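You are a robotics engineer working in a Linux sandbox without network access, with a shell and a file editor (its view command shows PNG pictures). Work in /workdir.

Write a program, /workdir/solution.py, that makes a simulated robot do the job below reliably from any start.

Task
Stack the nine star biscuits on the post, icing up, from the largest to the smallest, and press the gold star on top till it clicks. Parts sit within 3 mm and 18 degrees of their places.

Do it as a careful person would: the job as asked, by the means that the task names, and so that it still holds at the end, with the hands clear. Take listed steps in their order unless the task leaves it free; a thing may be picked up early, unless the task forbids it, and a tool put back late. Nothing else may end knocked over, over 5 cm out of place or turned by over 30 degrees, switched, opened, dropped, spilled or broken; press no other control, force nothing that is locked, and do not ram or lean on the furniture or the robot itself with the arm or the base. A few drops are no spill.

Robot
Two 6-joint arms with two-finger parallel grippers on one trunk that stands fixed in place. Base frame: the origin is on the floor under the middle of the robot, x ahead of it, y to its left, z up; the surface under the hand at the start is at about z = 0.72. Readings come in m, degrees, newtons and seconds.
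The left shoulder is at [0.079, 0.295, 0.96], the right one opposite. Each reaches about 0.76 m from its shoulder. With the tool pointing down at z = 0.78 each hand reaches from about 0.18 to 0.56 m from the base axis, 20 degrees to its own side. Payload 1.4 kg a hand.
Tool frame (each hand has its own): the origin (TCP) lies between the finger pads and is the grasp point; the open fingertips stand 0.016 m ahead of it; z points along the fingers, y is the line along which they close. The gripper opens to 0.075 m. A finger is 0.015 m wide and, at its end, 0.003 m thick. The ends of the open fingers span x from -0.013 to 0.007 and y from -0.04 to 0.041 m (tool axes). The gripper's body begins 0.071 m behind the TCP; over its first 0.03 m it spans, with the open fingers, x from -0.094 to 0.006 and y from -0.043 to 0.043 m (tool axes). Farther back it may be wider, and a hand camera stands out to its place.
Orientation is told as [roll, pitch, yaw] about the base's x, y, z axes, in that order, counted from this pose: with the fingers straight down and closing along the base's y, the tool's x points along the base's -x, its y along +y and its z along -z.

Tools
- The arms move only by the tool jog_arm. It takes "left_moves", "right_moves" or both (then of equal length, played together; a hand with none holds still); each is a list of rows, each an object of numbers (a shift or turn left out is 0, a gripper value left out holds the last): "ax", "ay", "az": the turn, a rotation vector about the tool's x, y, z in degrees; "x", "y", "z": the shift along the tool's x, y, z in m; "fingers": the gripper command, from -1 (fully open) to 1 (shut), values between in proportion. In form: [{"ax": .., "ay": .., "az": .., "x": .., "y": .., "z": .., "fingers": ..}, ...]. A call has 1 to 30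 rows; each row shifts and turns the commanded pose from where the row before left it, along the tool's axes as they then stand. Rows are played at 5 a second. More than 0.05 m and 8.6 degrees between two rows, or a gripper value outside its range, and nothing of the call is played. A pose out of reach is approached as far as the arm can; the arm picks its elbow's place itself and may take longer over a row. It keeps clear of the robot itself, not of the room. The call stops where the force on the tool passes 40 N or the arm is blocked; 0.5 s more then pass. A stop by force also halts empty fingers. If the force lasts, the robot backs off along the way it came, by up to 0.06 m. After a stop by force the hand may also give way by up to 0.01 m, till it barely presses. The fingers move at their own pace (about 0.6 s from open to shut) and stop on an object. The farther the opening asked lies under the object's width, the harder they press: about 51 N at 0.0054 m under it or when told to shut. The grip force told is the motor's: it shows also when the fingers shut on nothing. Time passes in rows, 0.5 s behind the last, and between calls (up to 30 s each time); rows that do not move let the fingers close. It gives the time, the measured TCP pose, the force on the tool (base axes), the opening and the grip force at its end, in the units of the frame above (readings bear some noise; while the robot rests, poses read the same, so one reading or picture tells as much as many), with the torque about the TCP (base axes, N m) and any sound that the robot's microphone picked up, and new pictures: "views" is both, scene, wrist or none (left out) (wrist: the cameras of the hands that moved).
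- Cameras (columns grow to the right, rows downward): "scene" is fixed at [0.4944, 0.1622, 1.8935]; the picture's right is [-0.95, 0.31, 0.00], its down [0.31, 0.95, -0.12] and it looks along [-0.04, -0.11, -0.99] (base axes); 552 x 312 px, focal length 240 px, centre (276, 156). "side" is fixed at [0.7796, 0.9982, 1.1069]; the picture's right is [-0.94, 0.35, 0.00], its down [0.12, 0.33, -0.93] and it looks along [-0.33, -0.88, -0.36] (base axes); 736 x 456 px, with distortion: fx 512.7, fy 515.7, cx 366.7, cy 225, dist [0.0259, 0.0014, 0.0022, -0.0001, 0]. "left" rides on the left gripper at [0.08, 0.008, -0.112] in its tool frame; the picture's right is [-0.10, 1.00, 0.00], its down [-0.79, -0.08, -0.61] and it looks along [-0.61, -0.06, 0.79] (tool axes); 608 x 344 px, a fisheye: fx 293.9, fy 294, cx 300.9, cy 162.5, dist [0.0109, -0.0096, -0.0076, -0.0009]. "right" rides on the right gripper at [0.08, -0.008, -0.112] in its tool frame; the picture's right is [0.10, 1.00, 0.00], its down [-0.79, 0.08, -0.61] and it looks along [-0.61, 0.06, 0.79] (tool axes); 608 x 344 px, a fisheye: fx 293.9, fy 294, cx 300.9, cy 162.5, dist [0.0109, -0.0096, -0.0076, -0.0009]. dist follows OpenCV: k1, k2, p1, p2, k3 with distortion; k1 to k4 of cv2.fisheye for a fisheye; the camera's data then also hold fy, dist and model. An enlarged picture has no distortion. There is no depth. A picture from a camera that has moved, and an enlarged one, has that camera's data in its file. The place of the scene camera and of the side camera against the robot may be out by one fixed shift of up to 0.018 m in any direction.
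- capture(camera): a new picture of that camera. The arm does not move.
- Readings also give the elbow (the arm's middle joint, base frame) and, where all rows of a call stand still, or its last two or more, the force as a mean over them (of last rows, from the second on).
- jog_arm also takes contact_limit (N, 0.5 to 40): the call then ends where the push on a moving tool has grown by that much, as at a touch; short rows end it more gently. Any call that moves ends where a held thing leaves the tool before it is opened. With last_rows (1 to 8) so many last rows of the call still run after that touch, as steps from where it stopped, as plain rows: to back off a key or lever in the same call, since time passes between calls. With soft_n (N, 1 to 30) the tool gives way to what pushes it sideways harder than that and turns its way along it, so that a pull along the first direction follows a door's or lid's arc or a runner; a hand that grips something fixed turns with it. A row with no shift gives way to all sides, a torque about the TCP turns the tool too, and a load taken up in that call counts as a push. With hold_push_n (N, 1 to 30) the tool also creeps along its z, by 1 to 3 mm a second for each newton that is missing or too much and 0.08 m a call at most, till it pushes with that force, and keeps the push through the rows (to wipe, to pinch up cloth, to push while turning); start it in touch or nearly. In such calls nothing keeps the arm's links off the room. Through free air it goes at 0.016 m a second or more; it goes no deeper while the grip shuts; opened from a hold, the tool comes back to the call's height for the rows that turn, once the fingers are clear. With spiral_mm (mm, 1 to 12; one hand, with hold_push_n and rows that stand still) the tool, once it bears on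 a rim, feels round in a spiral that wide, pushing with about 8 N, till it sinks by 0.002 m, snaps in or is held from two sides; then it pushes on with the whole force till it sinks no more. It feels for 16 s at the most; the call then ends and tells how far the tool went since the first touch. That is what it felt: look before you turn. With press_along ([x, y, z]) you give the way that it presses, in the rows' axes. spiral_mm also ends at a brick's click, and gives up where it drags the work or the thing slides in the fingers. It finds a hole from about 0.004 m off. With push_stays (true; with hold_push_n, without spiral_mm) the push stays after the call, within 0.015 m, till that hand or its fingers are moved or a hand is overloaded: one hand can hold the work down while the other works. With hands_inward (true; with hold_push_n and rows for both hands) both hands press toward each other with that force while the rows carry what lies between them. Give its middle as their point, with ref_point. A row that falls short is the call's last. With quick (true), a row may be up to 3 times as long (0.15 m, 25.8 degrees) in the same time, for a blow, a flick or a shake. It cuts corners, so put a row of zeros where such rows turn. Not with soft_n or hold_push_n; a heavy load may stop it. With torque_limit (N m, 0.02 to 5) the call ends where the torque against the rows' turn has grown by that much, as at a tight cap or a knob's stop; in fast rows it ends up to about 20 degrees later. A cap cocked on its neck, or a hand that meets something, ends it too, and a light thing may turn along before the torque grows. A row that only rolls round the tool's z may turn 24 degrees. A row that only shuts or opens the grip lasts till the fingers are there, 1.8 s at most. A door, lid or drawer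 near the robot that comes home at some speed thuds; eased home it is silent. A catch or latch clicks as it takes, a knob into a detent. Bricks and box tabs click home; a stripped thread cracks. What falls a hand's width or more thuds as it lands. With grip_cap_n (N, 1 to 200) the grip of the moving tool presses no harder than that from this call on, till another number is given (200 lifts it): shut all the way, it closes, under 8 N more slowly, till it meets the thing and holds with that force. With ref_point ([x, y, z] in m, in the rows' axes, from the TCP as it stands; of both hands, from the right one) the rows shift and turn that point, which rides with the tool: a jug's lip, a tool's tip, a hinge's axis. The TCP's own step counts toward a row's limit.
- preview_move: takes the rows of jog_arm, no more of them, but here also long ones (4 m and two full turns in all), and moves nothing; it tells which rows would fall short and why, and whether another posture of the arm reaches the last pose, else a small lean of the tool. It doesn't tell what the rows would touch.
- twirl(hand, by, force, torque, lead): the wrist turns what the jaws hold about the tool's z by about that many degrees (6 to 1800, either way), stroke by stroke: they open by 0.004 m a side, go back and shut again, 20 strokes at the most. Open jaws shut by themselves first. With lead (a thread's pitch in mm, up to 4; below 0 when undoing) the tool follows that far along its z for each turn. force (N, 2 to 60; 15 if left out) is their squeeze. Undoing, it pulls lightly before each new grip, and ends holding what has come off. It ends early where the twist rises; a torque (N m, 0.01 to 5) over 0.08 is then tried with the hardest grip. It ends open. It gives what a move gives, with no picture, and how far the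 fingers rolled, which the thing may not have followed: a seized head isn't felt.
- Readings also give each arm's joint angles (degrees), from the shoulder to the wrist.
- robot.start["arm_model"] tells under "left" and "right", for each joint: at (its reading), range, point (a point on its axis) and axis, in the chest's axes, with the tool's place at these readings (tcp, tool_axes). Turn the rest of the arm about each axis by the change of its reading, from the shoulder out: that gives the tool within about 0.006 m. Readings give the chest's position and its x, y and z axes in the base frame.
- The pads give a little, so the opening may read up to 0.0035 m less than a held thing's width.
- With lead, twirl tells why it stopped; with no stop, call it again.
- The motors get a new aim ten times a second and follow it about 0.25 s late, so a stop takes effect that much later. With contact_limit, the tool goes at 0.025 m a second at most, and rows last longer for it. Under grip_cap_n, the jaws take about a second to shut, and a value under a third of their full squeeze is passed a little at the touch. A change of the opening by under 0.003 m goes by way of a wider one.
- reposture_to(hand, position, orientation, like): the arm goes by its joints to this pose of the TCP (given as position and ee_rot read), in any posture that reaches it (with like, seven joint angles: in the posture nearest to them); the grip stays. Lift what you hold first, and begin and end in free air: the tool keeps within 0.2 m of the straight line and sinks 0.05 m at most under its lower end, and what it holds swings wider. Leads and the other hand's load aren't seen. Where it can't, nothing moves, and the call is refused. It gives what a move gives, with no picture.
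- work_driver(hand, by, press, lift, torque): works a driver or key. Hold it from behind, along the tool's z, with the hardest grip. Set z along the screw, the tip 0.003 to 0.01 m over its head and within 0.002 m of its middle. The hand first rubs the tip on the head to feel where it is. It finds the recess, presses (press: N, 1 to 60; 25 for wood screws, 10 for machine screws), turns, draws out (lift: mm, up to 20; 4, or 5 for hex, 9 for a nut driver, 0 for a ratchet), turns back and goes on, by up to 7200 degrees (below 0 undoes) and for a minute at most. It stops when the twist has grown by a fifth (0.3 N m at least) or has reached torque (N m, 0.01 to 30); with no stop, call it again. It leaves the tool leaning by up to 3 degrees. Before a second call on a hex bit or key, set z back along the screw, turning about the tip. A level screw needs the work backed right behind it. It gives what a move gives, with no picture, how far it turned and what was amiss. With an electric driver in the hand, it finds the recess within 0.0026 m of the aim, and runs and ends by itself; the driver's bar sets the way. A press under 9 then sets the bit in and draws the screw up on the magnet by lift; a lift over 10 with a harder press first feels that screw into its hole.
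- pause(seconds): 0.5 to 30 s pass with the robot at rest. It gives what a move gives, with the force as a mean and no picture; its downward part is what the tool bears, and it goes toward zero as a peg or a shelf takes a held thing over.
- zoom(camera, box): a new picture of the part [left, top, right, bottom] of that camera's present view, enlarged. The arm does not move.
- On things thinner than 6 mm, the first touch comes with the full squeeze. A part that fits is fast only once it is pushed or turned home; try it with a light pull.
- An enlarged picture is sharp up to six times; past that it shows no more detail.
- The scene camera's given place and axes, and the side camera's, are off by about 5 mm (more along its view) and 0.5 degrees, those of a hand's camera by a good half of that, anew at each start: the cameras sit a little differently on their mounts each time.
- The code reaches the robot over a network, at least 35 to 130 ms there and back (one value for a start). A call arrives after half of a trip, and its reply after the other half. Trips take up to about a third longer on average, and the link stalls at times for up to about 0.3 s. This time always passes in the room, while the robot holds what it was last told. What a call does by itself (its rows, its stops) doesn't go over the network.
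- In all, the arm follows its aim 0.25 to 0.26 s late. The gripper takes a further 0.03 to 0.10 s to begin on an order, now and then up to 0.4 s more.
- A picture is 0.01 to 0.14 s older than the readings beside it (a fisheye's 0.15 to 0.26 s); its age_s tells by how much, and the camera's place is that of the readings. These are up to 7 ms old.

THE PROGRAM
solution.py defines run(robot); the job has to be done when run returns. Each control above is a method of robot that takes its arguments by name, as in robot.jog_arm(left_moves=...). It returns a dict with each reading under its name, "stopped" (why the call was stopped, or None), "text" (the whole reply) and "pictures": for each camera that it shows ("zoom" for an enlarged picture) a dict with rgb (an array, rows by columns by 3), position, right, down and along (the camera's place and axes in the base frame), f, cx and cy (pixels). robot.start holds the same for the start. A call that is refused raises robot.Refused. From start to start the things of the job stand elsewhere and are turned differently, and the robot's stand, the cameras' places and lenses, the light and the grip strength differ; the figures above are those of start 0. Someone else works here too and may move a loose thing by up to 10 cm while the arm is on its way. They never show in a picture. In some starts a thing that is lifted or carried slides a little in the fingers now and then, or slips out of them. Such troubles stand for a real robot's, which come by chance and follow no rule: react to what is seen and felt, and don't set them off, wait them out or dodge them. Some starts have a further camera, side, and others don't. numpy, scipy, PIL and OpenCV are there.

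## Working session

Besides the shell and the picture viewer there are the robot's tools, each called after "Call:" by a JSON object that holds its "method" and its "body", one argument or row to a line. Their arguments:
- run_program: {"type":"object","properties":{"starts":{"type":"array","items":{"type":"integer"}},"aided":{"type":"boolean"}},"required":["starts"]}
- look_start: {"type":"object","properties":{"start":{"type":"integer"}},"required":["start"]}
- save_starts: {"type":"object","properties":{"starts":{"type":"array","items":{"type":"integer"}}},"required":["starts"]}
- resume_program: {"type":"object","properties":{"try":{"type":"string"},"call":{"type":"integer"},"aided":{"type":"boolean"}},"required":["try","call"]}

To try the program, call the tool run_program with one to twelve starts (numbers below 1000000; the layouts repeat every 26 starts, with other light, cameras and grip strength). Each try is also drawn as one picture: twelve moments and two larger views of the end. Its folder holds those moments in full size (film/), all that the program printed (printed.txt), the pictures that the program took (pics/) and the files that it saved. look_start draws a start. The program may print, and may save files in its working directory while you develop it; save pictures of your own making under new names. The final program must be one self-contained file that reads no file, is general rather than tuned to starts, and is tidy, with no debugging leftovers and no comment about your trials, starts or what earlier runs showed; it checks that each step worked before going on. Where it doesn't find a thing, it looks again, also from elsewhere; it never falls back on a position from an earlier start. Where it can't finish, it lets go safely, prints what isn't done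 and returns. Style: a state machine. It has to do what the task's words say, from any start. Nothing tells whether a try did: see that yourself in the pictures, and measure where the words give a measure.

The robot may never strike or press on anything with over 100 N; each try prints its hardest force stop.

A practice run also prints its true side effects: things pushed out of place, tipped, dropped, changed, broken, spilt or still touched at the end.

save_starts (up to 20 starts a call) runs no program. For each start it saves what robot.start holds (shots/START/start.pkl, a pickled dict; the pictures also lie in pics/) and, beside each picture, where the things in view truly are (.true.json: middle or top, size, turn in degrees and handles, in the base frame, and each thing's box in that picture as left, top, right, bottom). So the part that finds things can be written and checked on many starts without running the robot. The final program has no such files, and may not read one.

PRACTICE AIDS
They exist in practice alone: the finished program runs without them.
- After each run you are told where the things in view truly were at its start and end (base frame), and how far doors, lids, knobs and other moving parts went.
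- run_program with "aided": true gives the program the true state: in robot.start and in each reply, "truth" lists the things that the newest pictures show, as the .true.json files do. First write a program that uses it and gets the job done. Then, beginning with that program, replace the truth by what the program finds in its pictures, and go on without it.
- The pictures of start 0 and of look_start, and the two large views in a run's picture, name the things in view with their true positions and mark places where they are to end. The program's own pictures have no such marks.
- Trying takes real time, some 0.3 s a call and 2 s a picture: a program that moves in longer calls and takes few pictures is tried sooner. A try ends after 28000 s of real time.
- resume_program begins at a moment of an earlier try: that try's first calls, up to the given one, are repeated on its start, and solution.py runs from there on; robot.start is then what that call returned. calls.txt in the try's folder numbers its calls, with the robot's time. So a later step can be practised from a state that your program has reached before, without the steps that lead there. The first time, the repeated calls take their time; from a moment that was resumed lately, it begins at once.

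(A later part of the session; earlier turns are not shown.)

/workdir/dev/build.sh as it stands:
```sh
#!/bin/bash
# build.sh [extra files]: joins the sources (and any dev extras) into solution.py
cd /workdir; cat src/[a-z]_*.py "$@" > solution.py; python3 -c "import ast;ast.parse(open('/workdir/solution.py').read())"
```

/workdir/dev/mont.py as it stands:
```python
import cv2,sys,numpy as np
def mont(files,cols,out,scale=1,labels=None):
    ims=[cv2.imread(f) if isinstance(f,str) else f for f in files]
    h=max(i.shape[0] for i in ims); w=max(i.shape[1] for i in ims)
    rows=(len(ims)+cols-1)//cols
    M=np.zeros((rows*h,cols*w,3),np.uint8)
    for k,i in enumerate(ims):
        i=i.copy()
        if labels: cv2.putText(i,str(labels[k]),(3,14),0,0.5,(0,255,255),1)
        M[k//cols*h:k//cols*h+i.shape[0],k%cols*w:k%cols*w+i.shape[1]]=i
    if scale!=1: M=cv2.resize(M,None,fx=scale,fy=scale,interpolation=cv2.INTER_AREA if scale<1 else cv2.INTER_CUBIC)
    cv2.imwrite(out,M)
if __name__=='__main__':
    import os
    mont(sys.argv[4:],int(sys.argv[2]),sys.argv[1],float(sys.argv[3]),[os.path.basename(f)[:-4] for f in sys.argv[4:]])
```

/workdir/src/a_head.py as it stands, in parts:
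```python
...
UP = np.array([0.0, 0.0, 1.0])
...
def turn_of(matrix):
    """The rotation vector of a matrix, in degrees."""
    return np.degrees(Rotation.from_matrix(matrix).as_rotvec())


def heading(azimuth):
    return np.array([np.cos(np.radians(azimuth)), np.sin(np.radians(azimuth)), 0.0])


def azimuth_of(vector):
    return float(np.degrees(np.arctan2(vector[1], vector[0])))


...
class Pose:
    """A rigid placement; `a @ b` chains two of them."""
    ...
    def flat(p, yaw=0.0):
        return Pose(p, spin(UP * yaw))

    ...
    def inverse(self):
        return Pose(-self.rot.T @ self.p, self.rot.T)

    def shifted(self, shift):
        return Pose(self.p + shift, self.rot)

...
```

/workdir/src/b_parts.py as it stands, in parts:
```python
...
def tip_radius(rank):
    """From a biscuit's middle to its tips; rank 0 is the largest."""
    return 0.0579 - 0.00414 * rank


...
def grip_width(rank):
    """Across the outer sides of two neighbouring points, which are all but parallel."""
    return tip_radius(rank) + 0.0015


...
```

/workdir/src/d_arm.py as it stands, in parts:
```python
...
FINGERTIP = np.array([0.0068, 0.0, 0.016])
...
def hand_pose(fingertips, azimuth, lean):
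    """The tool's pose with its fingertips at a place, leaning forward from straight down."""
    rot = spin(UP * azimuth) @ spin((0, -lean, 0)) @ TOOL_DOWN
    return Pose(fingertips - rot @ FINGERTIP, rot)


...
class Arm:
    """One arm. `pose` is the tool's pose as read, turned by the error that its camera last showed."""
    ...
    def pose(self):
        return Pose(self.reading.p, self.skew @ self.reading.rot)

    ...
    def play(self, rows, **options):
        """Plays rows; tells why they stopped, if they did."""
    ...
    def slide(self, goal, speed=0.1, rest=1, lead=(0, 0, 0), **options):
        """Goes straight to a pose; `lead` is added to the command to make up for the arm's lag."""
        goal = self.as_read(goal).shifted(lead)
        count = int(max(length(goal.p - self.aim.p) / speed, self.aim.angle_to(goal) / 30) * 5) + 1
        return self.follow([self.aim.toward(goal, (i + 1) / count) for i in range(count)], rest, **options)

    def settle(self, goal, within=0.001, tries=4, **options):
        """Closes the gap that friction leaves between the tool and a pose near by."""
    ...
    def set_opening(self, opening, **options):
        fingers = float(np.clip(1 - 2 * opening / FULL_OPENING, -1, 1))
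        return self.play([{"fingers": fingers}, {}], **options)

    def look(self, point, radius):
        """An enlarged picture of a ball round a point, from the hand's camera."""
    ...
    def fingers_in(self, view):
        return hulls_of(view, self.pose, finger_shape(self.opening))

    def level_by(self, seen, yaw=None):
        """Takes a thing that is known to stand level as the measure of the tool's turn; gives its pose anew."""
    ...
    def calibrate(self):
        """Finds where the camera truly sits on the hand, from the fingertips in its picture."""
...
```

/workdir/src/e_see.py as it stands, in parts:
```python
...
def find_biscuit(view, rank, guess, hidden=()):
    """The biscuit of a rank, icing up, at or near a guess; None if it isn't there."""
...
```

View /workdir/dev/m.png

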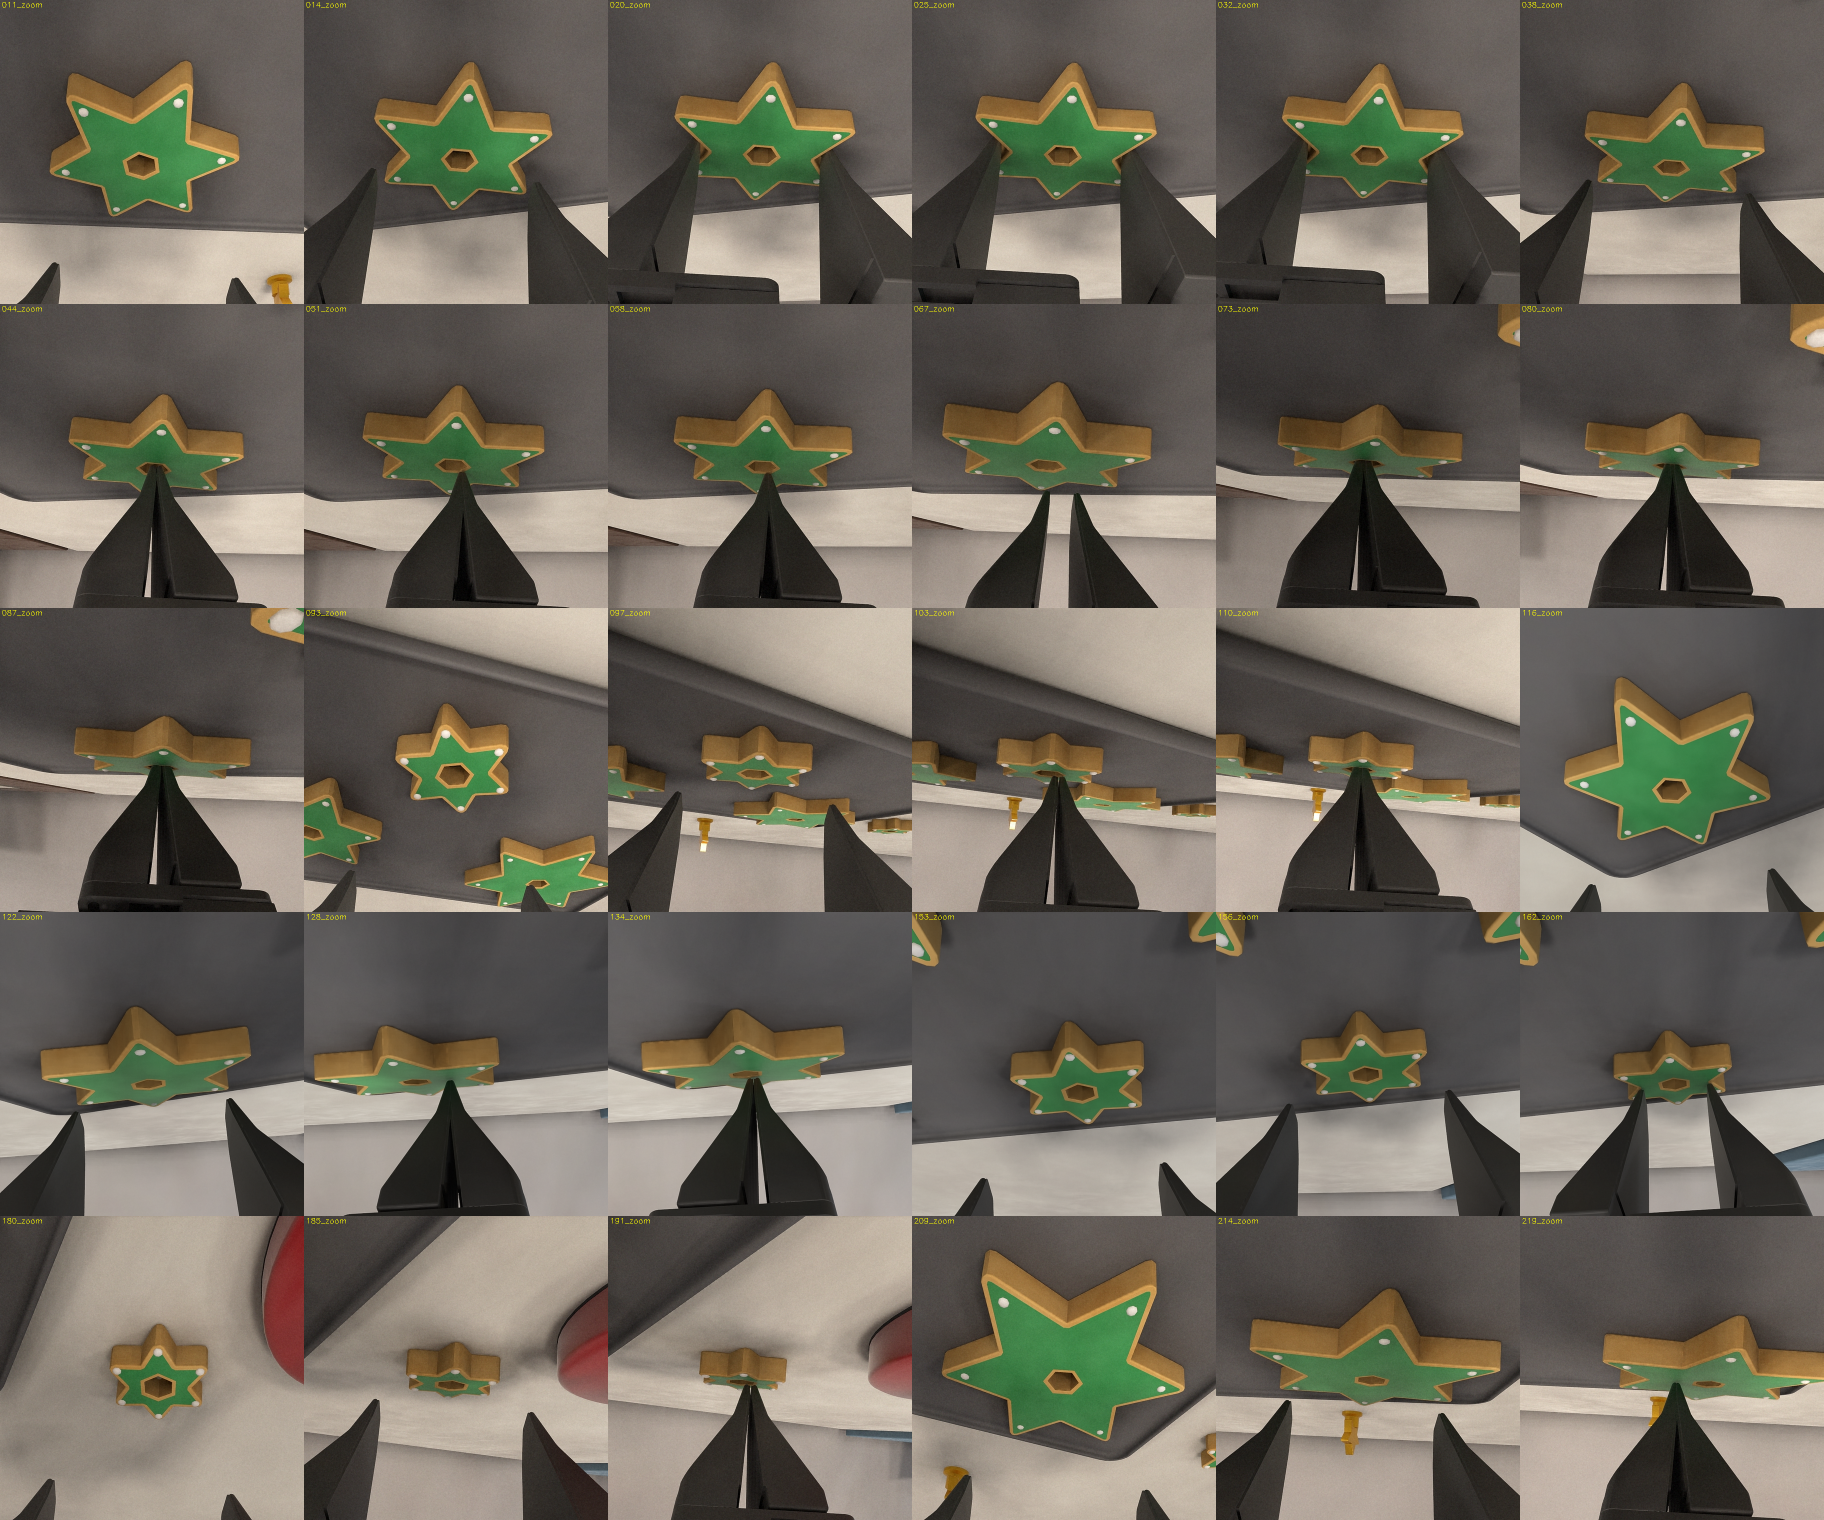

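```bash
cd /workdir; sed -n 140,170p runs/012_start1/calls.txt | tr '\n' ';'; cat > dev/e6.py <<'E'

np.set_printoptions(precision=1,suppress=True,linewidth=200)
def run(robot):
    r=robot.start
    def show(r): print(r['t'],np.array(r['right_position'])*1000,r['right_ee_rot'],r['right_opening'],r['right_finger_force'],r['right_wrist_force'],r.get('heard'),r['stopped'])
    show(r)
    for op in (0.05,0.044,0.04,0.036,0.032):
        r=robot.jog_arm(right_moves=[{"fingers":1-2*op/0.075},{}],grip_cap_n=6);show(r)
        robot.zoom(camera='right',box=[230,100,390,250])
        robot.zoom(camera='side',box=[270,190,350,250])
E
dev/build.sh dev/e6.py; python3 - <<'E'
import json
d=json.load(open('/workdir/shots/1/pics/000_side.true.json')) if __import__('os').path.exists('/workdir/shots/1/pics/000_side.true.json') else None
print([(t['centre'],t.get('box')) for t in (d if isinstance(d,list) else d['things']) if 'iced' in t['name']])
E
```

```text
140 172.8 s jog_arm;141 174.0 s jog_arm;142 175.2 s jog_arm;143 176.4 s jog_arm;144 177.6 s jog_arm;145 178.8 s jog_arm;146 179.9 s jog_arm;147 185.8 s jog_arm;148 188.2 s jog_arm;149 189.9 s jog_arm;150 192.3 s jog_arm;151 196.4 s jog_arm;152 196.5 s zoom;153 198.8 s jog_arm;154 200.5 s jog_arm;155 202.5 s jog_arm;156 202.6 s zoom;157 205.2 s jog_arm;158 206.7 s jog_arm;159 208.7 s jog_arm;160 214.1 s jog_arm;161 214.2 s zoom;162 216.2 s jog_arm;163 217.9 s jog_arm;164 219.8 s jog_arm;165 221.8 s jog_arm;166 223.6 s jog_arm;167 225.6 s jog_arm;168 227.3 s jog_arm;169 229.2 s jog_arm;170 231.2 s jog_arm;[([0.557, -0.151, 0.73], [238, 200, 293, 222]), ([0.325, 0.44, 0.73], [414, 337, 503, 402]), ([0.482, 0.269, 0.73], [277, 285, 346, 327]), ([0.561, -0.319, 0.73], [248, 179, 284, 195]), ([0.239, -0.338, 0.726], [381, 174, 412, 188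]), ([0.359, 0.312, 0.73], [377, 298, 432, 331]), ([0.446, 0.391, 0.73], [322, 333, 372, 373]), ([0.456, -0.241, 0.73], [300, 188, 324, 200]), ([0.567, -0.015, 0.726], [246, 228, 271, 245])]
```

```bash
cd /workdir; sed -i 's/box=\[270,190,350,250\]/box=[215,190,305,255]/' dev/e6.py; dev/build.sh dev/e6.py
```

```text
(no output)
```

Call:
{"method": "resume_program", "body": {
  "try": "012_start1",
  "call": 159
}}

```text
start 1: the program ran to its end; ended at 222 s after 15 calls; force stops 0; side effects: star biscuit7 is still touched; star biscuit9 is still touched; picture: runs/013_start1/film.png
truly, at the start (base frame, m): iced star biscuit middle [0.557, -0.151, 0.73], turned -72.0 degrees; iced star biscuit middle [0.325, 0.44, 0.73], turned -9.0 degrees; iced star biscuit middle [0.482, 0.269, 0.73], turned -49.0 degrees; iced star biscuit middle [0.561, -0.319, 0.73], turned 8.0 degrees; iced star biscuit middle [0.239, -0.338, 0.726], turned 147.0 degrees; iced star biscuit middle [0.359, 0.312, 0.73], turned -45.0 degrees; iced star biscuit middle [0.446, 0.391, 0.73], turned -42.0 degrees; iced star biscuit middle [0.456, -0.241, 0.73], turned -69.0 degrees; iced star biscuit middle [0.567, -0.015, 0.726], turned 95.0 degrees; gold star finial middle [0.723, -0.191, 0.743], turned -172.0 degrees; baking sheet middle [0.406, 0.344, 0.724], turned -68.0 degrees; biscuit tree stand middle [0.47, 0.03, 0.79], turned -90.0 degrees; baking sheet middle [0.518, -0.265, 0.724], turned -91.0 degrees
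truly, at the end (base frame, m): iced star biscuit middle [0.557, -0.151, 0.73], turned -72.0 degrees; iced star biscuit middle [0.325, 0.44, 0.73], turned -9.0 degrees; iced star biscuit middle [0.494, 0.248, 0.73], turned -52.0 degrees; iced star biscuit middle [0.529, -0.321, 0.73], turned 7.0 degrees; iced star biscuit middle [0.239, -0.338, 0.726], turned 147.0 degrees; iced star biscuit middle [0.359, 0.312, 0.73], turned -45.0 degrees; iced star biscuit middle [0.452, 0.39, 0.73], turned -42.0 degrees; iced star biscuit middle [0.461, -0.247, 0.73], turned -68.0 degrees; iced star biscuit middle [0.577, -0.012, 0.726], turned 94.0 degrees; gold star finial middle [0.723, -0.191, 0.743], turned -172.0 degrees; baking sheet middle [0.406, 0.344, 0.724], turned -68.0 degrees; biscuit tree stand middle [0.47, 0.03, 0.79], turned -90.0 degrees; baking sheet middle [0.518, -0.265, 0.724], turned -91.0 degrees
208.7 [566.6 -14.3 742.2] [-3.1, -48.2, 39.1] 0.075 0.0 [-0.4, 0.7, 0.6] None None
212.0 [567.5 -14.7 742.6] [-3.5, -48.6, 39.1] 0.0497 0.2 [0.9, -0.6, 0.8] None None
215.0 [567.3 -14.6 742.5] [-3.4, -48.6, 39.0] 0.0445 0.2 [0.1, -0.1, -0.2] None None
217.5 [568.4 -14.3 743.4] [-3.4, -48.9, 39.0] 0.0396 0.5 [0.2, 0.2, -0.2] None None
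219.5 [571.3 -12.6 746.4] [-3.6, -49.7, 39.2] 0.0357 0.6 [0.1, 0.0, 0.8] None None
221.7 [572.2 -11.9 749.2] [-3.7, -50.0, 39.3] 0.0319 0.9 [0.2, -0.1, 0.3] None None
```

```bash
cd /workdir; python3 - <<'E'
import glob,subprocess
f=sorted(glob.glob('/workdir/runs/013_start1/pics/*zoom.png'))[-10:]
subprocess.run(['python3','dev/mont.py','dev/m.png','5','0.62']+f[0::2]+f[1::2])
E
```

```text
(no output)
```

View /workdir/dev/m.png

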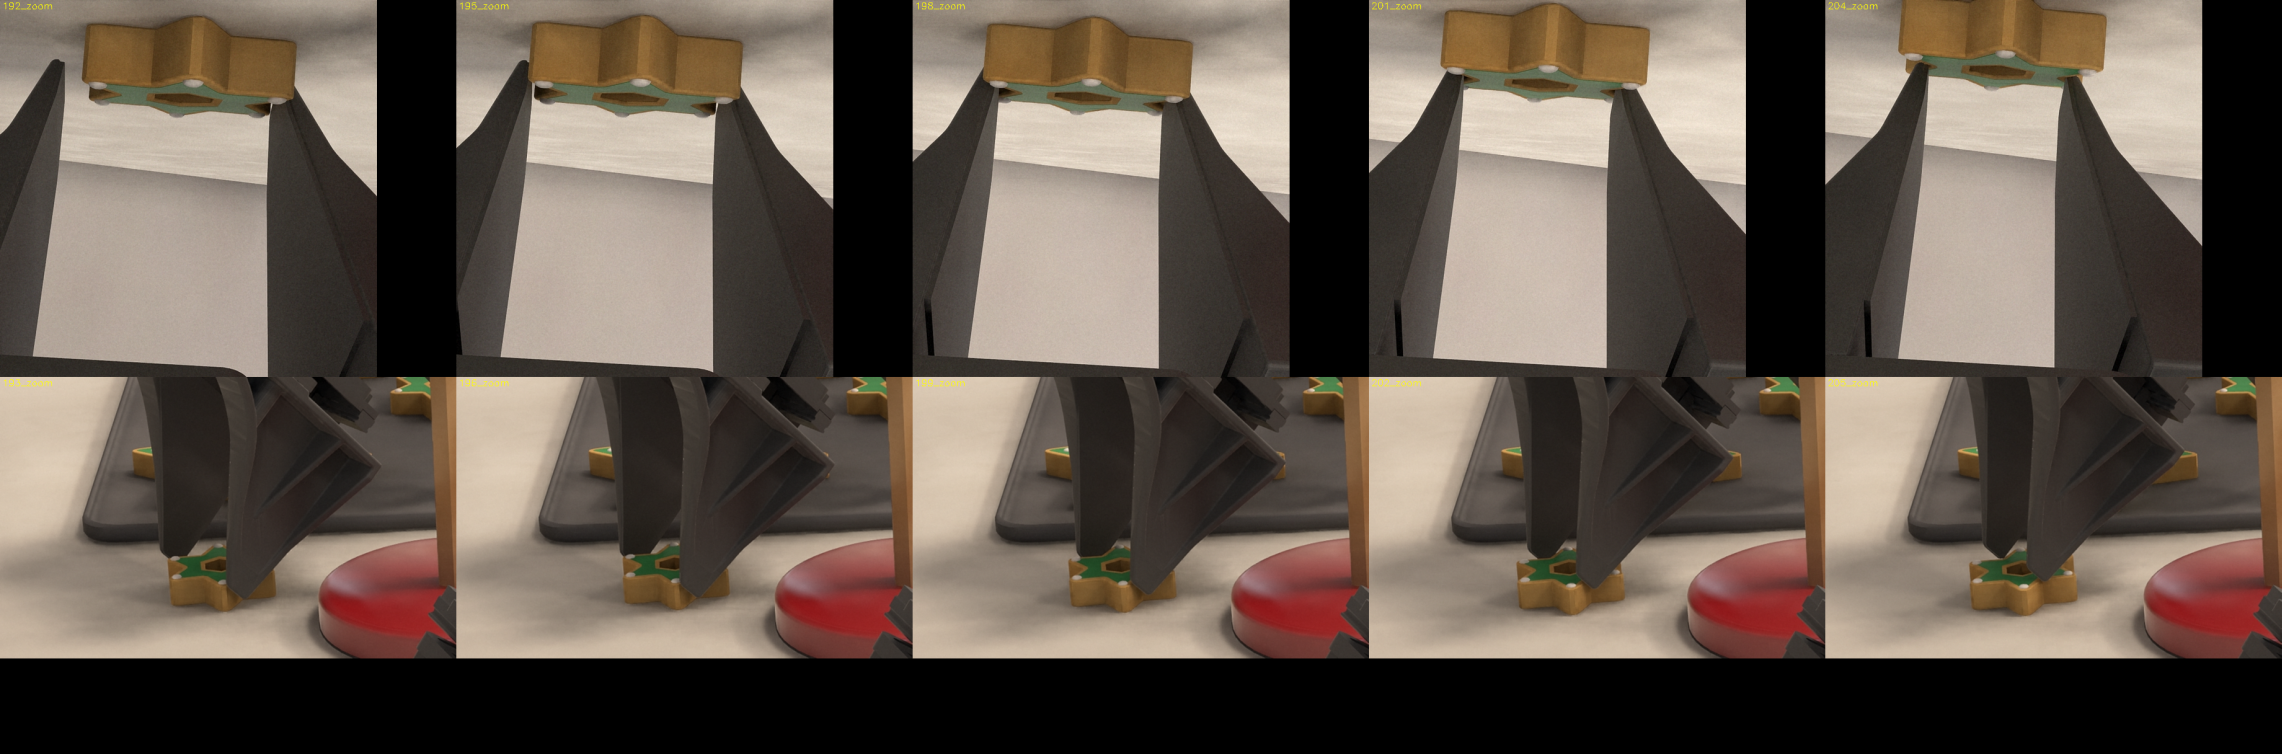

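```bash
cd /workdir; cat > dev/e7.py <<'E'

np.set_printoptions(precision=1,suppress=True,linewidth=200)
def see(a,k,bis):
    v=a.look(bis.p,0.07);f=find_biscuit(v,k,bis,a.fingers_in(v));return a.level_by(f.pose)
def rel(a,b):
    d=a.inverse()@b;return f'{d.p*1000} {turn_of(d.rot)}'
def trial(robot,a,k,b,kind,lean,depth,d,drops=()):
    bis=Pose.flat([*b['centre'][:2],b['foot_top_z'][1]],b['yaw'])
    want=azimuth_of(bis.p-a.chain.shoulder);off=30 if kind=='tips' else 0
    if kind=='tips': d+=0.28*tip_radius(k)
    wide=min(0.075,(grip_width(k)+0.014 if kind=='tips' else 1.12*tip_radius(k)+0.024))
    a.slide(Pose(a.pose.p*[1,1,0]+UP*0.9,a.pose.rot),0.15);a.set_opening(wide,grip_cap_n=200)
    a.slide(hand_pose(bis.p*[1,1,0]+UP*0.9,want,30),0.2)
    a.slide(hand_pose(bis.p+UP*0.05,want,30),0.2,2)
    bis=see(a,k,bis)
    def az(): return bis.yaw+off+60*round((want-bis.yaw-off)/60)
    def tip(): return Pose.flat(bis.p,az()).inverse()(a.pose(FINGERTIP))*1000
    for drop in (*drops,None):
        g=hand_pose(bis.p-d*heading(az())+UP*0.012,az(),lean);a.slide(g,0.1);a.settle(g);bis=see(a,k,bis)
        g=hand_pose(bis.p-d*heading(az())-UP*depth,az(),lean);a.slide(g,0.03,lead=a.aim.p-a.reading.p);a.settle(g,0.0008,5)
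        t0=tip()
        a.play([{"fingers":1},{},{}],grip_cap_n=4)
        h=a.reply.get('heard');op=a.opening;gf=a.reply[a.side+'_finger_force']
        if h: print(k,kind,lean,'broke at touch',t0,op,gf);a.set_opening(wide,grip_cap_n=200);return
        bis=see(a,k,bis);held=a.pose.inverse()@bis;here=a.pose
        print(k,kind,lean,'want',-d*1000,-depth*1000,'tip',t0,'->',tip(),'open',op,'g',gf)
        a.slide(here.shifted(UP*(drop or 0.03)),0.05,3,lead=a.aim.p-a.reading.p);a.settle(here.shifted(UP*(drop or 0.03)),0.002,2)
        v=a.look(a.pose(held.p),0.07);f=find_biscuit(v,k,a.pose@held,a.fingers_in(v))
        print('    lifted',a.opening,a.reply[a.side+'_finger_force'],rel(a.pose@held,f.pose) if f else None,'rise',round((a.pose.p-here.p)[2]*1000))
        if drop:
            a.play([{"fingers":1-2*wide/0.075},{},{},{}],grip_cap_n=200);print('    drop',drop,a.reply.get('heard'))
            if a.reply.get('heard')=='crash': return
            bis=see(a,k,bis)
    a.slide(here,0.03,2);a.settle(here,0.002,2)
    out=[]
    for cap in (10,13,16,19,22,25,28,32,36,42):
        a.play([{"fingers":1},{},{}],grip_cap_n=cap)
        out.append((cap,a.opening,a.reply[a.side+'_finger_force'],a.reply.get('heard') or ''))
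        if a.reply.get('heard') or a.opening<op-0.008: break
    print('   ',out)
    a.set_opening(0.075,grip_cap_n=200)
def run(robot):
    T=robot.start['truth'];B=sorted([t for t in T if 'iced' in t['name']],key=lambda t:-max(t['size'][:2]))
    L,R=Arm(robot,'left'),Arm(robot,'right')
    for a in (L,R):
        a.slide(hand_pose(np.array([0.50,0.3*a.sign,0.95]),0,55),0.2,2);m=a.mount.p;a.calibrate()
    for a,k,*rest in ((R,7,'notch',30,0.0105,0.004),(R,0,'tips',40,0.007,0.009),(R,3,'notch',22,0.009,0.005,(0.015,0.03,0.06)),(L,2,'tips',40,0.005,0.007),(L,6,'notch',42,0.011,0.001),(L,1,'tips',25,0.005,0.011),(R,8,'tips',40,0.006,0.008)):
        try: trial(robot,a,k,B[k],*rest)
        except AttributeError as e: print(k,'not found');a.set_opening(0.075,grip_cap_n=200)
E
dev/build.sh dev/e7.py
```

```text
(no output)
```

Call:
{"method": "run_program", "body": {
  "starts": [1],
  "aided": true
}}

```text
start 1: the program ran to its end; ended at 241 s after 197 calls; force stops 1, the hardest at 40 N; side effects: star biscuit1 broken; star biscuit3 broken; star biscuit8 broken; star biscuit9 broken; picture: runs/014_start1/film.png
truly, at the start (base frame, m): iced star biscuit middle [0.557, -0.151, 0.73], turned -72.0 degrees; iced star biscuit middle [0.325, 0.44, 0.73], turned -9.0 degrees; iced star biscuit middle [0.482, 0.269, 0.73], turned -49.0 degrees; iced star biscuit middle [0.561, -0.319, 0.73], turned 8.0 degrees; iced star biscuit middle [0.239, -0.338, 0.726], turned 147.0 degrees; iced star biscuit middle [0.359, 0.312, 0.73], turned -45.0 degrees; iced star biscuit middle [0.446, 0.391, 0.73], turned -42.0 degrees; iced star biscuit middle [0.456, -0.241, 0.73], turned -69.0 degrees; iced star biscuit middle [0.567, -0.015, 0.726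], turned 95.0 degrees; gold star finial middle [0.723, -0.191, 0.743], turned -172.0 degrees; baking sheet middle [0.406, 0.344, 0.724], turned -68.0 degrees; biscuit tree stand middle [0.47, 0.03, 0.79], turned -90.0 degrees; baking sheet middle [0.518, -0.265, 0.724], turned -91.0 degrees
truly, at the end (base frame, m): iced star biscuit middle [-3.35, 4.8, -59.994], turned -71.0 degrees; iced star biscuit middle [0.327, 0.44, 0.73], turned -9.0 degrees; iced star biscuit middle [-1.35, 4.8, -59.994], turned -49.0 degrees; iced star biscuit middle [0.58, -0.299, 0.73], turned 45.0 degrees; iced star biscuit middle [0.239, -0.338, 0.726], turned 147.0 degrees; iced star biscuit middle [0.361, 0.312, 0.73], turned -45.0 degrees; iced star biscuit middle [0.298, 0.426, 0.742], turned -6.0 degrees; iced star biscuit middle [3.65, 4.8, -59.994], turned -69.0 degrees; iced star biscuit middle [0.573, -0.014, 0.726], turned 95.0 degrees; gold star finial middle [0.723, -0.191, 0.743], turned -172.0 degrees; biscuit tree stand middle [0.47, 0.03, 0.79], turned -90.0 degrees; baking sheet middle [0.411, 0.343, 0.724], turned -68.0 degrees; baking sheet middle [0.518, -0.265, 0.724], turned -91.0 degrees
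7 notch 30 want -4.0 -10.5 tip [ -4.1  -0.4 -10.6] -> [ -3.9  -0.2 -10.6] open 0.0467 g 3.3
    lifted 0.0001 0.1 [  0.3   0.  -28.4] [ 0.1 -0.   0.1] rise 29
    [(10, 0.0001, 0.0, '')]
0 tips 40 broke at touch [-25.2  -0.5  -7.3] 0.0482 0.0
3 notch 22 want -5.0 -9.0 tip [-4.5  0.4 -9. ] -> [-4.8 -0.2 -9.7] open 0.0633 g 6.3
    lifted 0.0619 4.4 [ 0.3  0.  -3.3] [ -0.2 -15.8  -0. ] rise 17
    drop 0.015 None
3 notch 22 want -5.0 -9.0 tip [-5.5 -0.3 -9.3] -> [ -4.6  -0.2 -10.5] open 0.0638 g 3.8
    lifted 0.0172 0.0 [ -0.5  -0.7 -32.6] [ 0.1 -0.  -0.1] rise 34
    drop 0.03 None
3 notch 22 want -5.0 -9.0 tip [-3.6  0.7 -7.3] -> [-5.3 -0.2 -6.4] open 0.0623 g 5.9
    lifted 0.0621 4.2 [ 0.3  0.  -2. ] [ -0.  -12.7   0. ] rise 61
    drop 0.06 None
3 notch 22 want -5.0 -9.0 tip [-4.6  0.1 -8.2] -> [-5.1 -0.2 -7.6] open 0.0627 g 6.1
    lifted 0.0621 4.4 [ 0.1  0.  -2. ] [ -0.  -12.7   0. ] rise 30
    [(10, 0.0, 35.6, '')]
2 tips 40 want -20.893600000000003 -5.0 tip [-20.4   0.1  -4.8] -> [-20.6   0.3  -4.5] open 0.0501 g 6.6
    lifted 0.0501 6.3 None rise 30
    [(10, 0.04, 0.0, 'crash')]
6 notch 42 want -1.0 -11.0 tip [ -0.8  -0.1 -11. ] -> [-1.5  0.4 -3.3] open 0.0432 g 1.2
    lifted 0.0 20.2 [  5.6   2.  -29.3] [-0.2  0.1  1.4] rise 29
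    [(10, 0.0, 20.5, '')]
1 not found
8 tips 40 want -14.938400000000001 -6.0 tip [-15.4  -0.6  -7.5] -> [-19.4  -0.3  -8.1] open 0.0277 g 3.4
    lifted 0.0277 4.2 [ 0.  -0.2 -0. ] [-0.1 -0.  -0.1] rise 27
    [(10, 0.0272, 9.2, ''), (13, 0.0272, 8.8, ''), (16, 0.027, 15.8, ''), (19, 0.027, 15.3, ''), (22, 0.027, 21.5, ''), (25, 0.027, 20.5, ''), (28, 0.0269, 26.2, 'crash')]
```

```bash
cd /workdir; python3 - <<'E'
import glob,subprocess
f=sorted(glob.glob('/workdir/runs/014_start1/pics/*zoom.png'))
print(len(f))
subprocess.run(['python3','dev/mont.py','dev/m.png','6','0.5']+f[2:])
E
```

```text
38
```

View /workdir/dev/m.png

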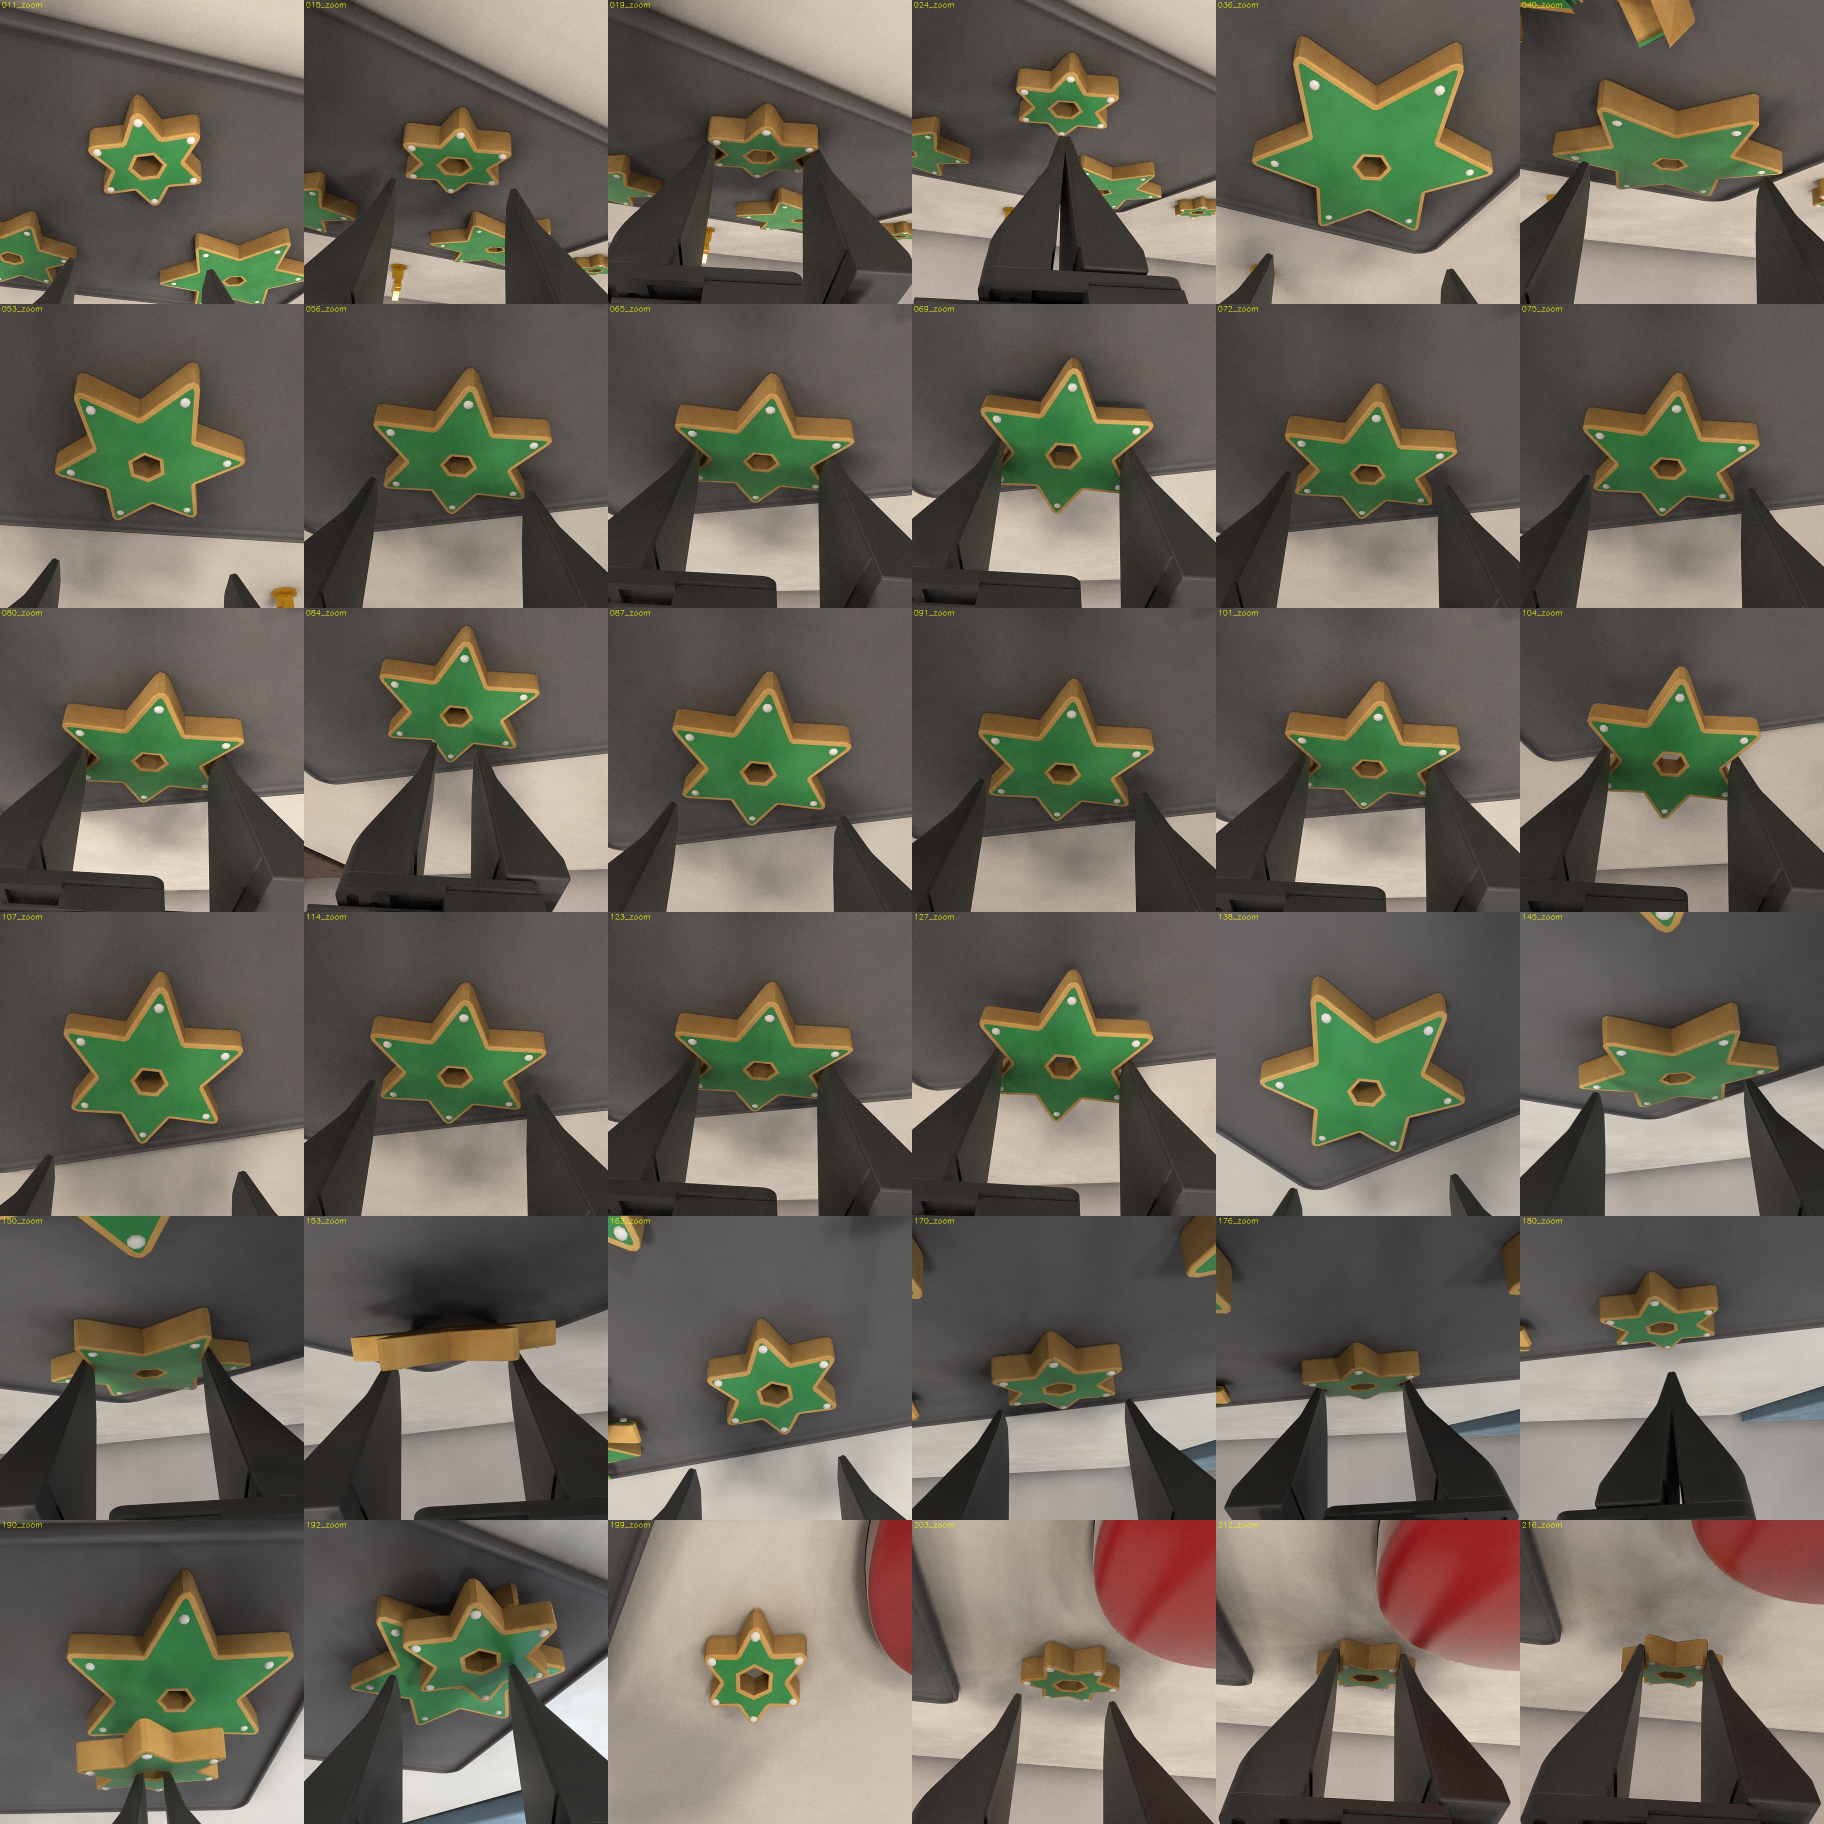

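```bash
cd /workdir; cat > dev/e8.py <<'E'

np.set_printoptions(precision=1,suppress=True,linewidth=200)
def see(a,k,bis):
    v=a.look(bis.p,0.07);f=find_biscuit(v,k,bis,a.fingers_in(v));return a.level_by(f.pose)
def rel(a,b):
    d=a.inverse()@b;return f'{d.p*1000} {turn_of(d.rot)}'
def front(lean,h):
    L=np.radians(lean);return min(0.015*np.cos(L),(h+0.0008)/max(np.tan(L),1e-3))
def trial(robot,a,k,b,kind,lean,depth,extra,hold):
    bis=Pose.flat([*b['centre'][:2],b['foot_top_z'][1]],b['yaw'])
    want=azimuth_of(bis.p-a.chain.shoulder);off=30 if kind=='tips' else 0
    back=depth*np.tan(np.radians(lean))
    d=0.28*tip_radius(k)+0.0005+front(lean,depth)+extra if kind=='tips' else (front(lean,depth)-back)/2
    wide=min(0.075,(grip_width(k)+0.012 if kind=='tips' else 1.12*tip_radius(k)+0.024))
    a.slide(Pose(a.pose.p*[1,1,0]+UP*0.9,a.pose.rot),0.15,0);a.set_opening(wide,grip_cap_n=200)
    a.slide(hand_pose(bis.p*[1,1,0]+UP*0.9-0.02*heading(want),want,max(30,lean-10)),0.2,0)
    a.slide(hand_pose(bis.p+UP*0.05-0.02*heading(want),want,min(30,lean+10)),0.2,2)
    bis=see(a,k,bis)
    def az(): return bis.yaw+off+60*round((want-bis.yaw-off)/60)
    def tip(): return Pose.flat(bis.p,az()).inverse()(a.pose(FINGERTIP))*1000
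    g=hand_pose(bis.p-(d+0.002*(kind=='tips'))*heading(az())+UP*0.010,az(),lean);a.slide(g,0.1);a.settle(g);bis=see(a,k,bis)
    g=hand_pose(bis.p-d*heading(az())-UP*depth,az(),lean);a.slide(g,0.03,lead=a.aim.p-a.reading.p);a.settle(g,0.0008,5)
    out=[];t0=tip()
    def ramp(caps):
        for cap in caps:
            a.play([{"fingers":1},{},{}],grip_cap_n=cap)
            out.append((a.reply[a.side+'_finger_force'],round(a.opening*1000,1)))
            if a.reply.get('heard'): out.append('BROKE');return False
        return True
    ok=ramp([c for c in (4,10,16) if c<=hold])
    if ok: bis=see(a,k,bis)
    t=tip();x=-t[0]-t[2]*np.tan(np.radians(lean));R=tip_radius(k)*1000
    print(k,kind,lean,'tip',t0,'->',t,'rear s',round(x-0.28*R,1),'r-rn',round(np.hypot(x,R/2+1)-0.56*R-1,1),out);out.clear()
    if ok:
        held=a.pose.inverse()@bis;here=a.pose
        for dz in (0.015,0.04):
            a.slide(here.shifted(UP*dz),0.05,3,lead=a.aim.p-a.reading.p)
            v=a.look(a.pose(held.p),0.07);f=find_biscuit(v,k,a.pose@held,a.fingers_in(v))
            print('    lifted',a.opening,a.reply[a.side+'_finger_force'],rel(a.pose@held,f.pose) if f else None,'rise',round((a.pose.p-here.p)[2]*1000),a.reply.get('heard'))
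        a.slide(here,0.03,2);a.settle(here,0.002,2)
        if f and kind=='tips': ramp((19,22,25,28));print('   ',out)
    a.set_opening(min(0.075,a.opening+0.012),grip_cap_n=200)
def run(robot):
    T=robot.start['truth'];B=sorted([t for t in T if 'iced' in t['name']],key=lambda t:-max(t['size'][:2]))
    L,R=Arm(robot,'left'),Arm(robot,'right')
    for a in (L,R):
        a.slide(hand_pose(np.array([0.50,0.3*a.sign,0.95]),0,55),0.2,2);m=a.mount.p;a.calibrate()
    for a,k,*rest in ((R,0,'tips',42,0.005,0.0005,16),(R,3,'tips',45,0.007,0.0005,16),(R,7,'notch',8,0.009,0,10),(R,4,'notch',0,0.009,0,10),(L,2,'tips',40,0.005,0.0005,16),(L,6,'tips',45,0.006,0.0005,16),(L,5,'notch',14,0.009,0,16),(L,1,'notch',5,0.007,0,10)):
        try: trial(robot,a,k,B[k],*rest)
        except AttributeError as e: print(k,'not found');a.set_opening(0.075,grip_cap_n=200)
E
dev/build.sh dev/e8.py
```

```text
(no output)
```

Call:
{"method": "run_program", "body": {
  "starts": [1],
  "aided": true
}}

```text
start 1: the program ran to its end; ended at 208 s after 174 calls; force stops 1, the hardest at 40 N; side effects: star biscuit1 broken; star biscuit3 broken; star biscuit8 broken; star biscuit2 is still touched; picture: runs/015_start1/film.png
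truly, at the start (base frame, m): iced star biscuit middle [0.557, -0.151, 0.73], turned -72.0 degrees; iced star biscuit middle [0.325, 0.44, 0.73], turned -9.0 degrees; iced star biscuit middle [0.482, 0.269, 0.73], turned -49.0 degrees; iced star biscuit middle [0.561, -0.319, 0.73], turned 8.0 degrees; iced star biscuit middle [0.239, -0.338, 0.726], turned 147.0 degrees; iced star biscuit middle [0.359, 0.312, 0.73], turned -45.0 degrees; iced star biscuit middle [0.446, 0.391, 0.73], turned -42.0 degrees; iced star biscuit middle [0.456, -0.241, 0.73], turned -69.0 degrees; iced star biscuit middle [0.567, -0.015, 0.726], turned 95.0 degrees; gold star finial middle [0.723, -0.191, 0.743], turned -172.0 degrees; baking sheet middle [0.406, 0.344, 0.724], turned -68.0 degrees; biscuit tree stand middle [0.47, 0.03, 0.79], turned -90.0 degrees; baking sheet middle [0.518, -0.265, 0.724], turned -91.0 degrees
truly, at the end (base frame, m): iced star biscuit middle [-3.35, 4.8, -59.994], turned -72.0 degrees; iced star biscuit middle [0.327, 0.44, 0.73], turned -8.0 degrees; iced star biscuit middle [-1.35, 4.8, -59.994], turned -49.0 degrees; iced star biscuit middle [0.561, -0.32, 0.73], turned 9.0 degrees; iced star biscuit middle [0.239, -0.338, 0.726], turned 147.0 degrees; iced star biscuit middle [0.365, 0.313, 0.73], turned -44.0 degrees; iced star biscuit middle [0.451, 0.39, 0.73], turned -41.0 degrees; iced star biscuit middle [3.65, 4.8, -59.994], turned -68.0 degrees; iced star biscuit middle [0.567, -0.015, 0.726], turned 95.0 degrees; gold star finial middle [0.723, -0.191, 0.743], turned -172.0 degrees; baking sheet middle [0.411, 0.343, 0.724], turned -68.0 degrees; baking sheet middle [0.518, -0.265, 0.724], turned -91.0 degrees; biscuit tree stand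 middle [0.47, 0.03, 0.79], turned -90.0 degrees
0 tips 42 tip [-24.6   0.1  -6. ] -> [-24.7  -2.   -5.8] rear s 13.7 r-rn 8.9 [(0.0, 56.3), 'BROKE']
3 not found
7 notch 8 tip [-7.5 -0.2 -9.6] -> [-7.8 -0.2 -9.1] rear s 0.9 r-rn 0.7 [(6.1, 46.3), (6.6, 46.3)]
    lifted 0.042 0.0 [ 0.7 -1.3 -9.9] [ 0.5  0.1 -0.5] rise 10 None
    lifted 0.0003 0.0 [  3.6  -7.  -36.5] [0.1 0.1 1.1] rise 36 None
4 notch 0 tip [ 5.5 -0.6  2.8] -> [ 6.9 -0.7  3.3] rear s -18.4 r-rn -1.4 [(42.1, 0.0), (42.0, 0.0)]
    lifted 0.0 41.7 [ -0.6  -2.8 -12.7] [-6.  -1.5  2.3] rise 14 None
    lifted 0.0 41.7 [  1.7  -3.8 -38.1] [-6.4 -1.6  2.3] rise 40 None
2 tips 40 tip [-22.1   0.2  -5.5] -> [-15.5   2.5   4.7] rear s -2.3 r-rn -0.5 [(4.3, 50.7), (0.0, 37.7), 'BROKE']
6 not found
5 notch 14 tip [-5.7  0.2 -9.4] -> [-6.4  0.3 -7.4] rear s -2.1 r-rn -0.6 [(5.4, 54.0), (9.9, 53.6), (15.6, 53.3)]
    lifted 0.053 13.9 [-0.1 -0.  -0.6] [ 2.3 -1.6  0. ] rise 12 None
    lifted 0.053 13.9 [-0.1 -0.  -0.7] [ 2.4 -1.7  0.1] rise 40 None
1 notch 5 tip [-6.9 -0.2 -7.7] -> [-7.7  0.3 -7.1] rear s -6.7 r-rn -2.0 [(5.7, 72.2), (6.5, 72.2)]
    lifted 0.0705 8.3 [-0.5 -0.9 -3.4] [ 2.9 -1.6 -0. ] rise 13 None
    lifted 0.0705 8.1 [-0.5 -0.9 -3.4] [ 2.9 -1.6 -0. ] rise 39 None
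```

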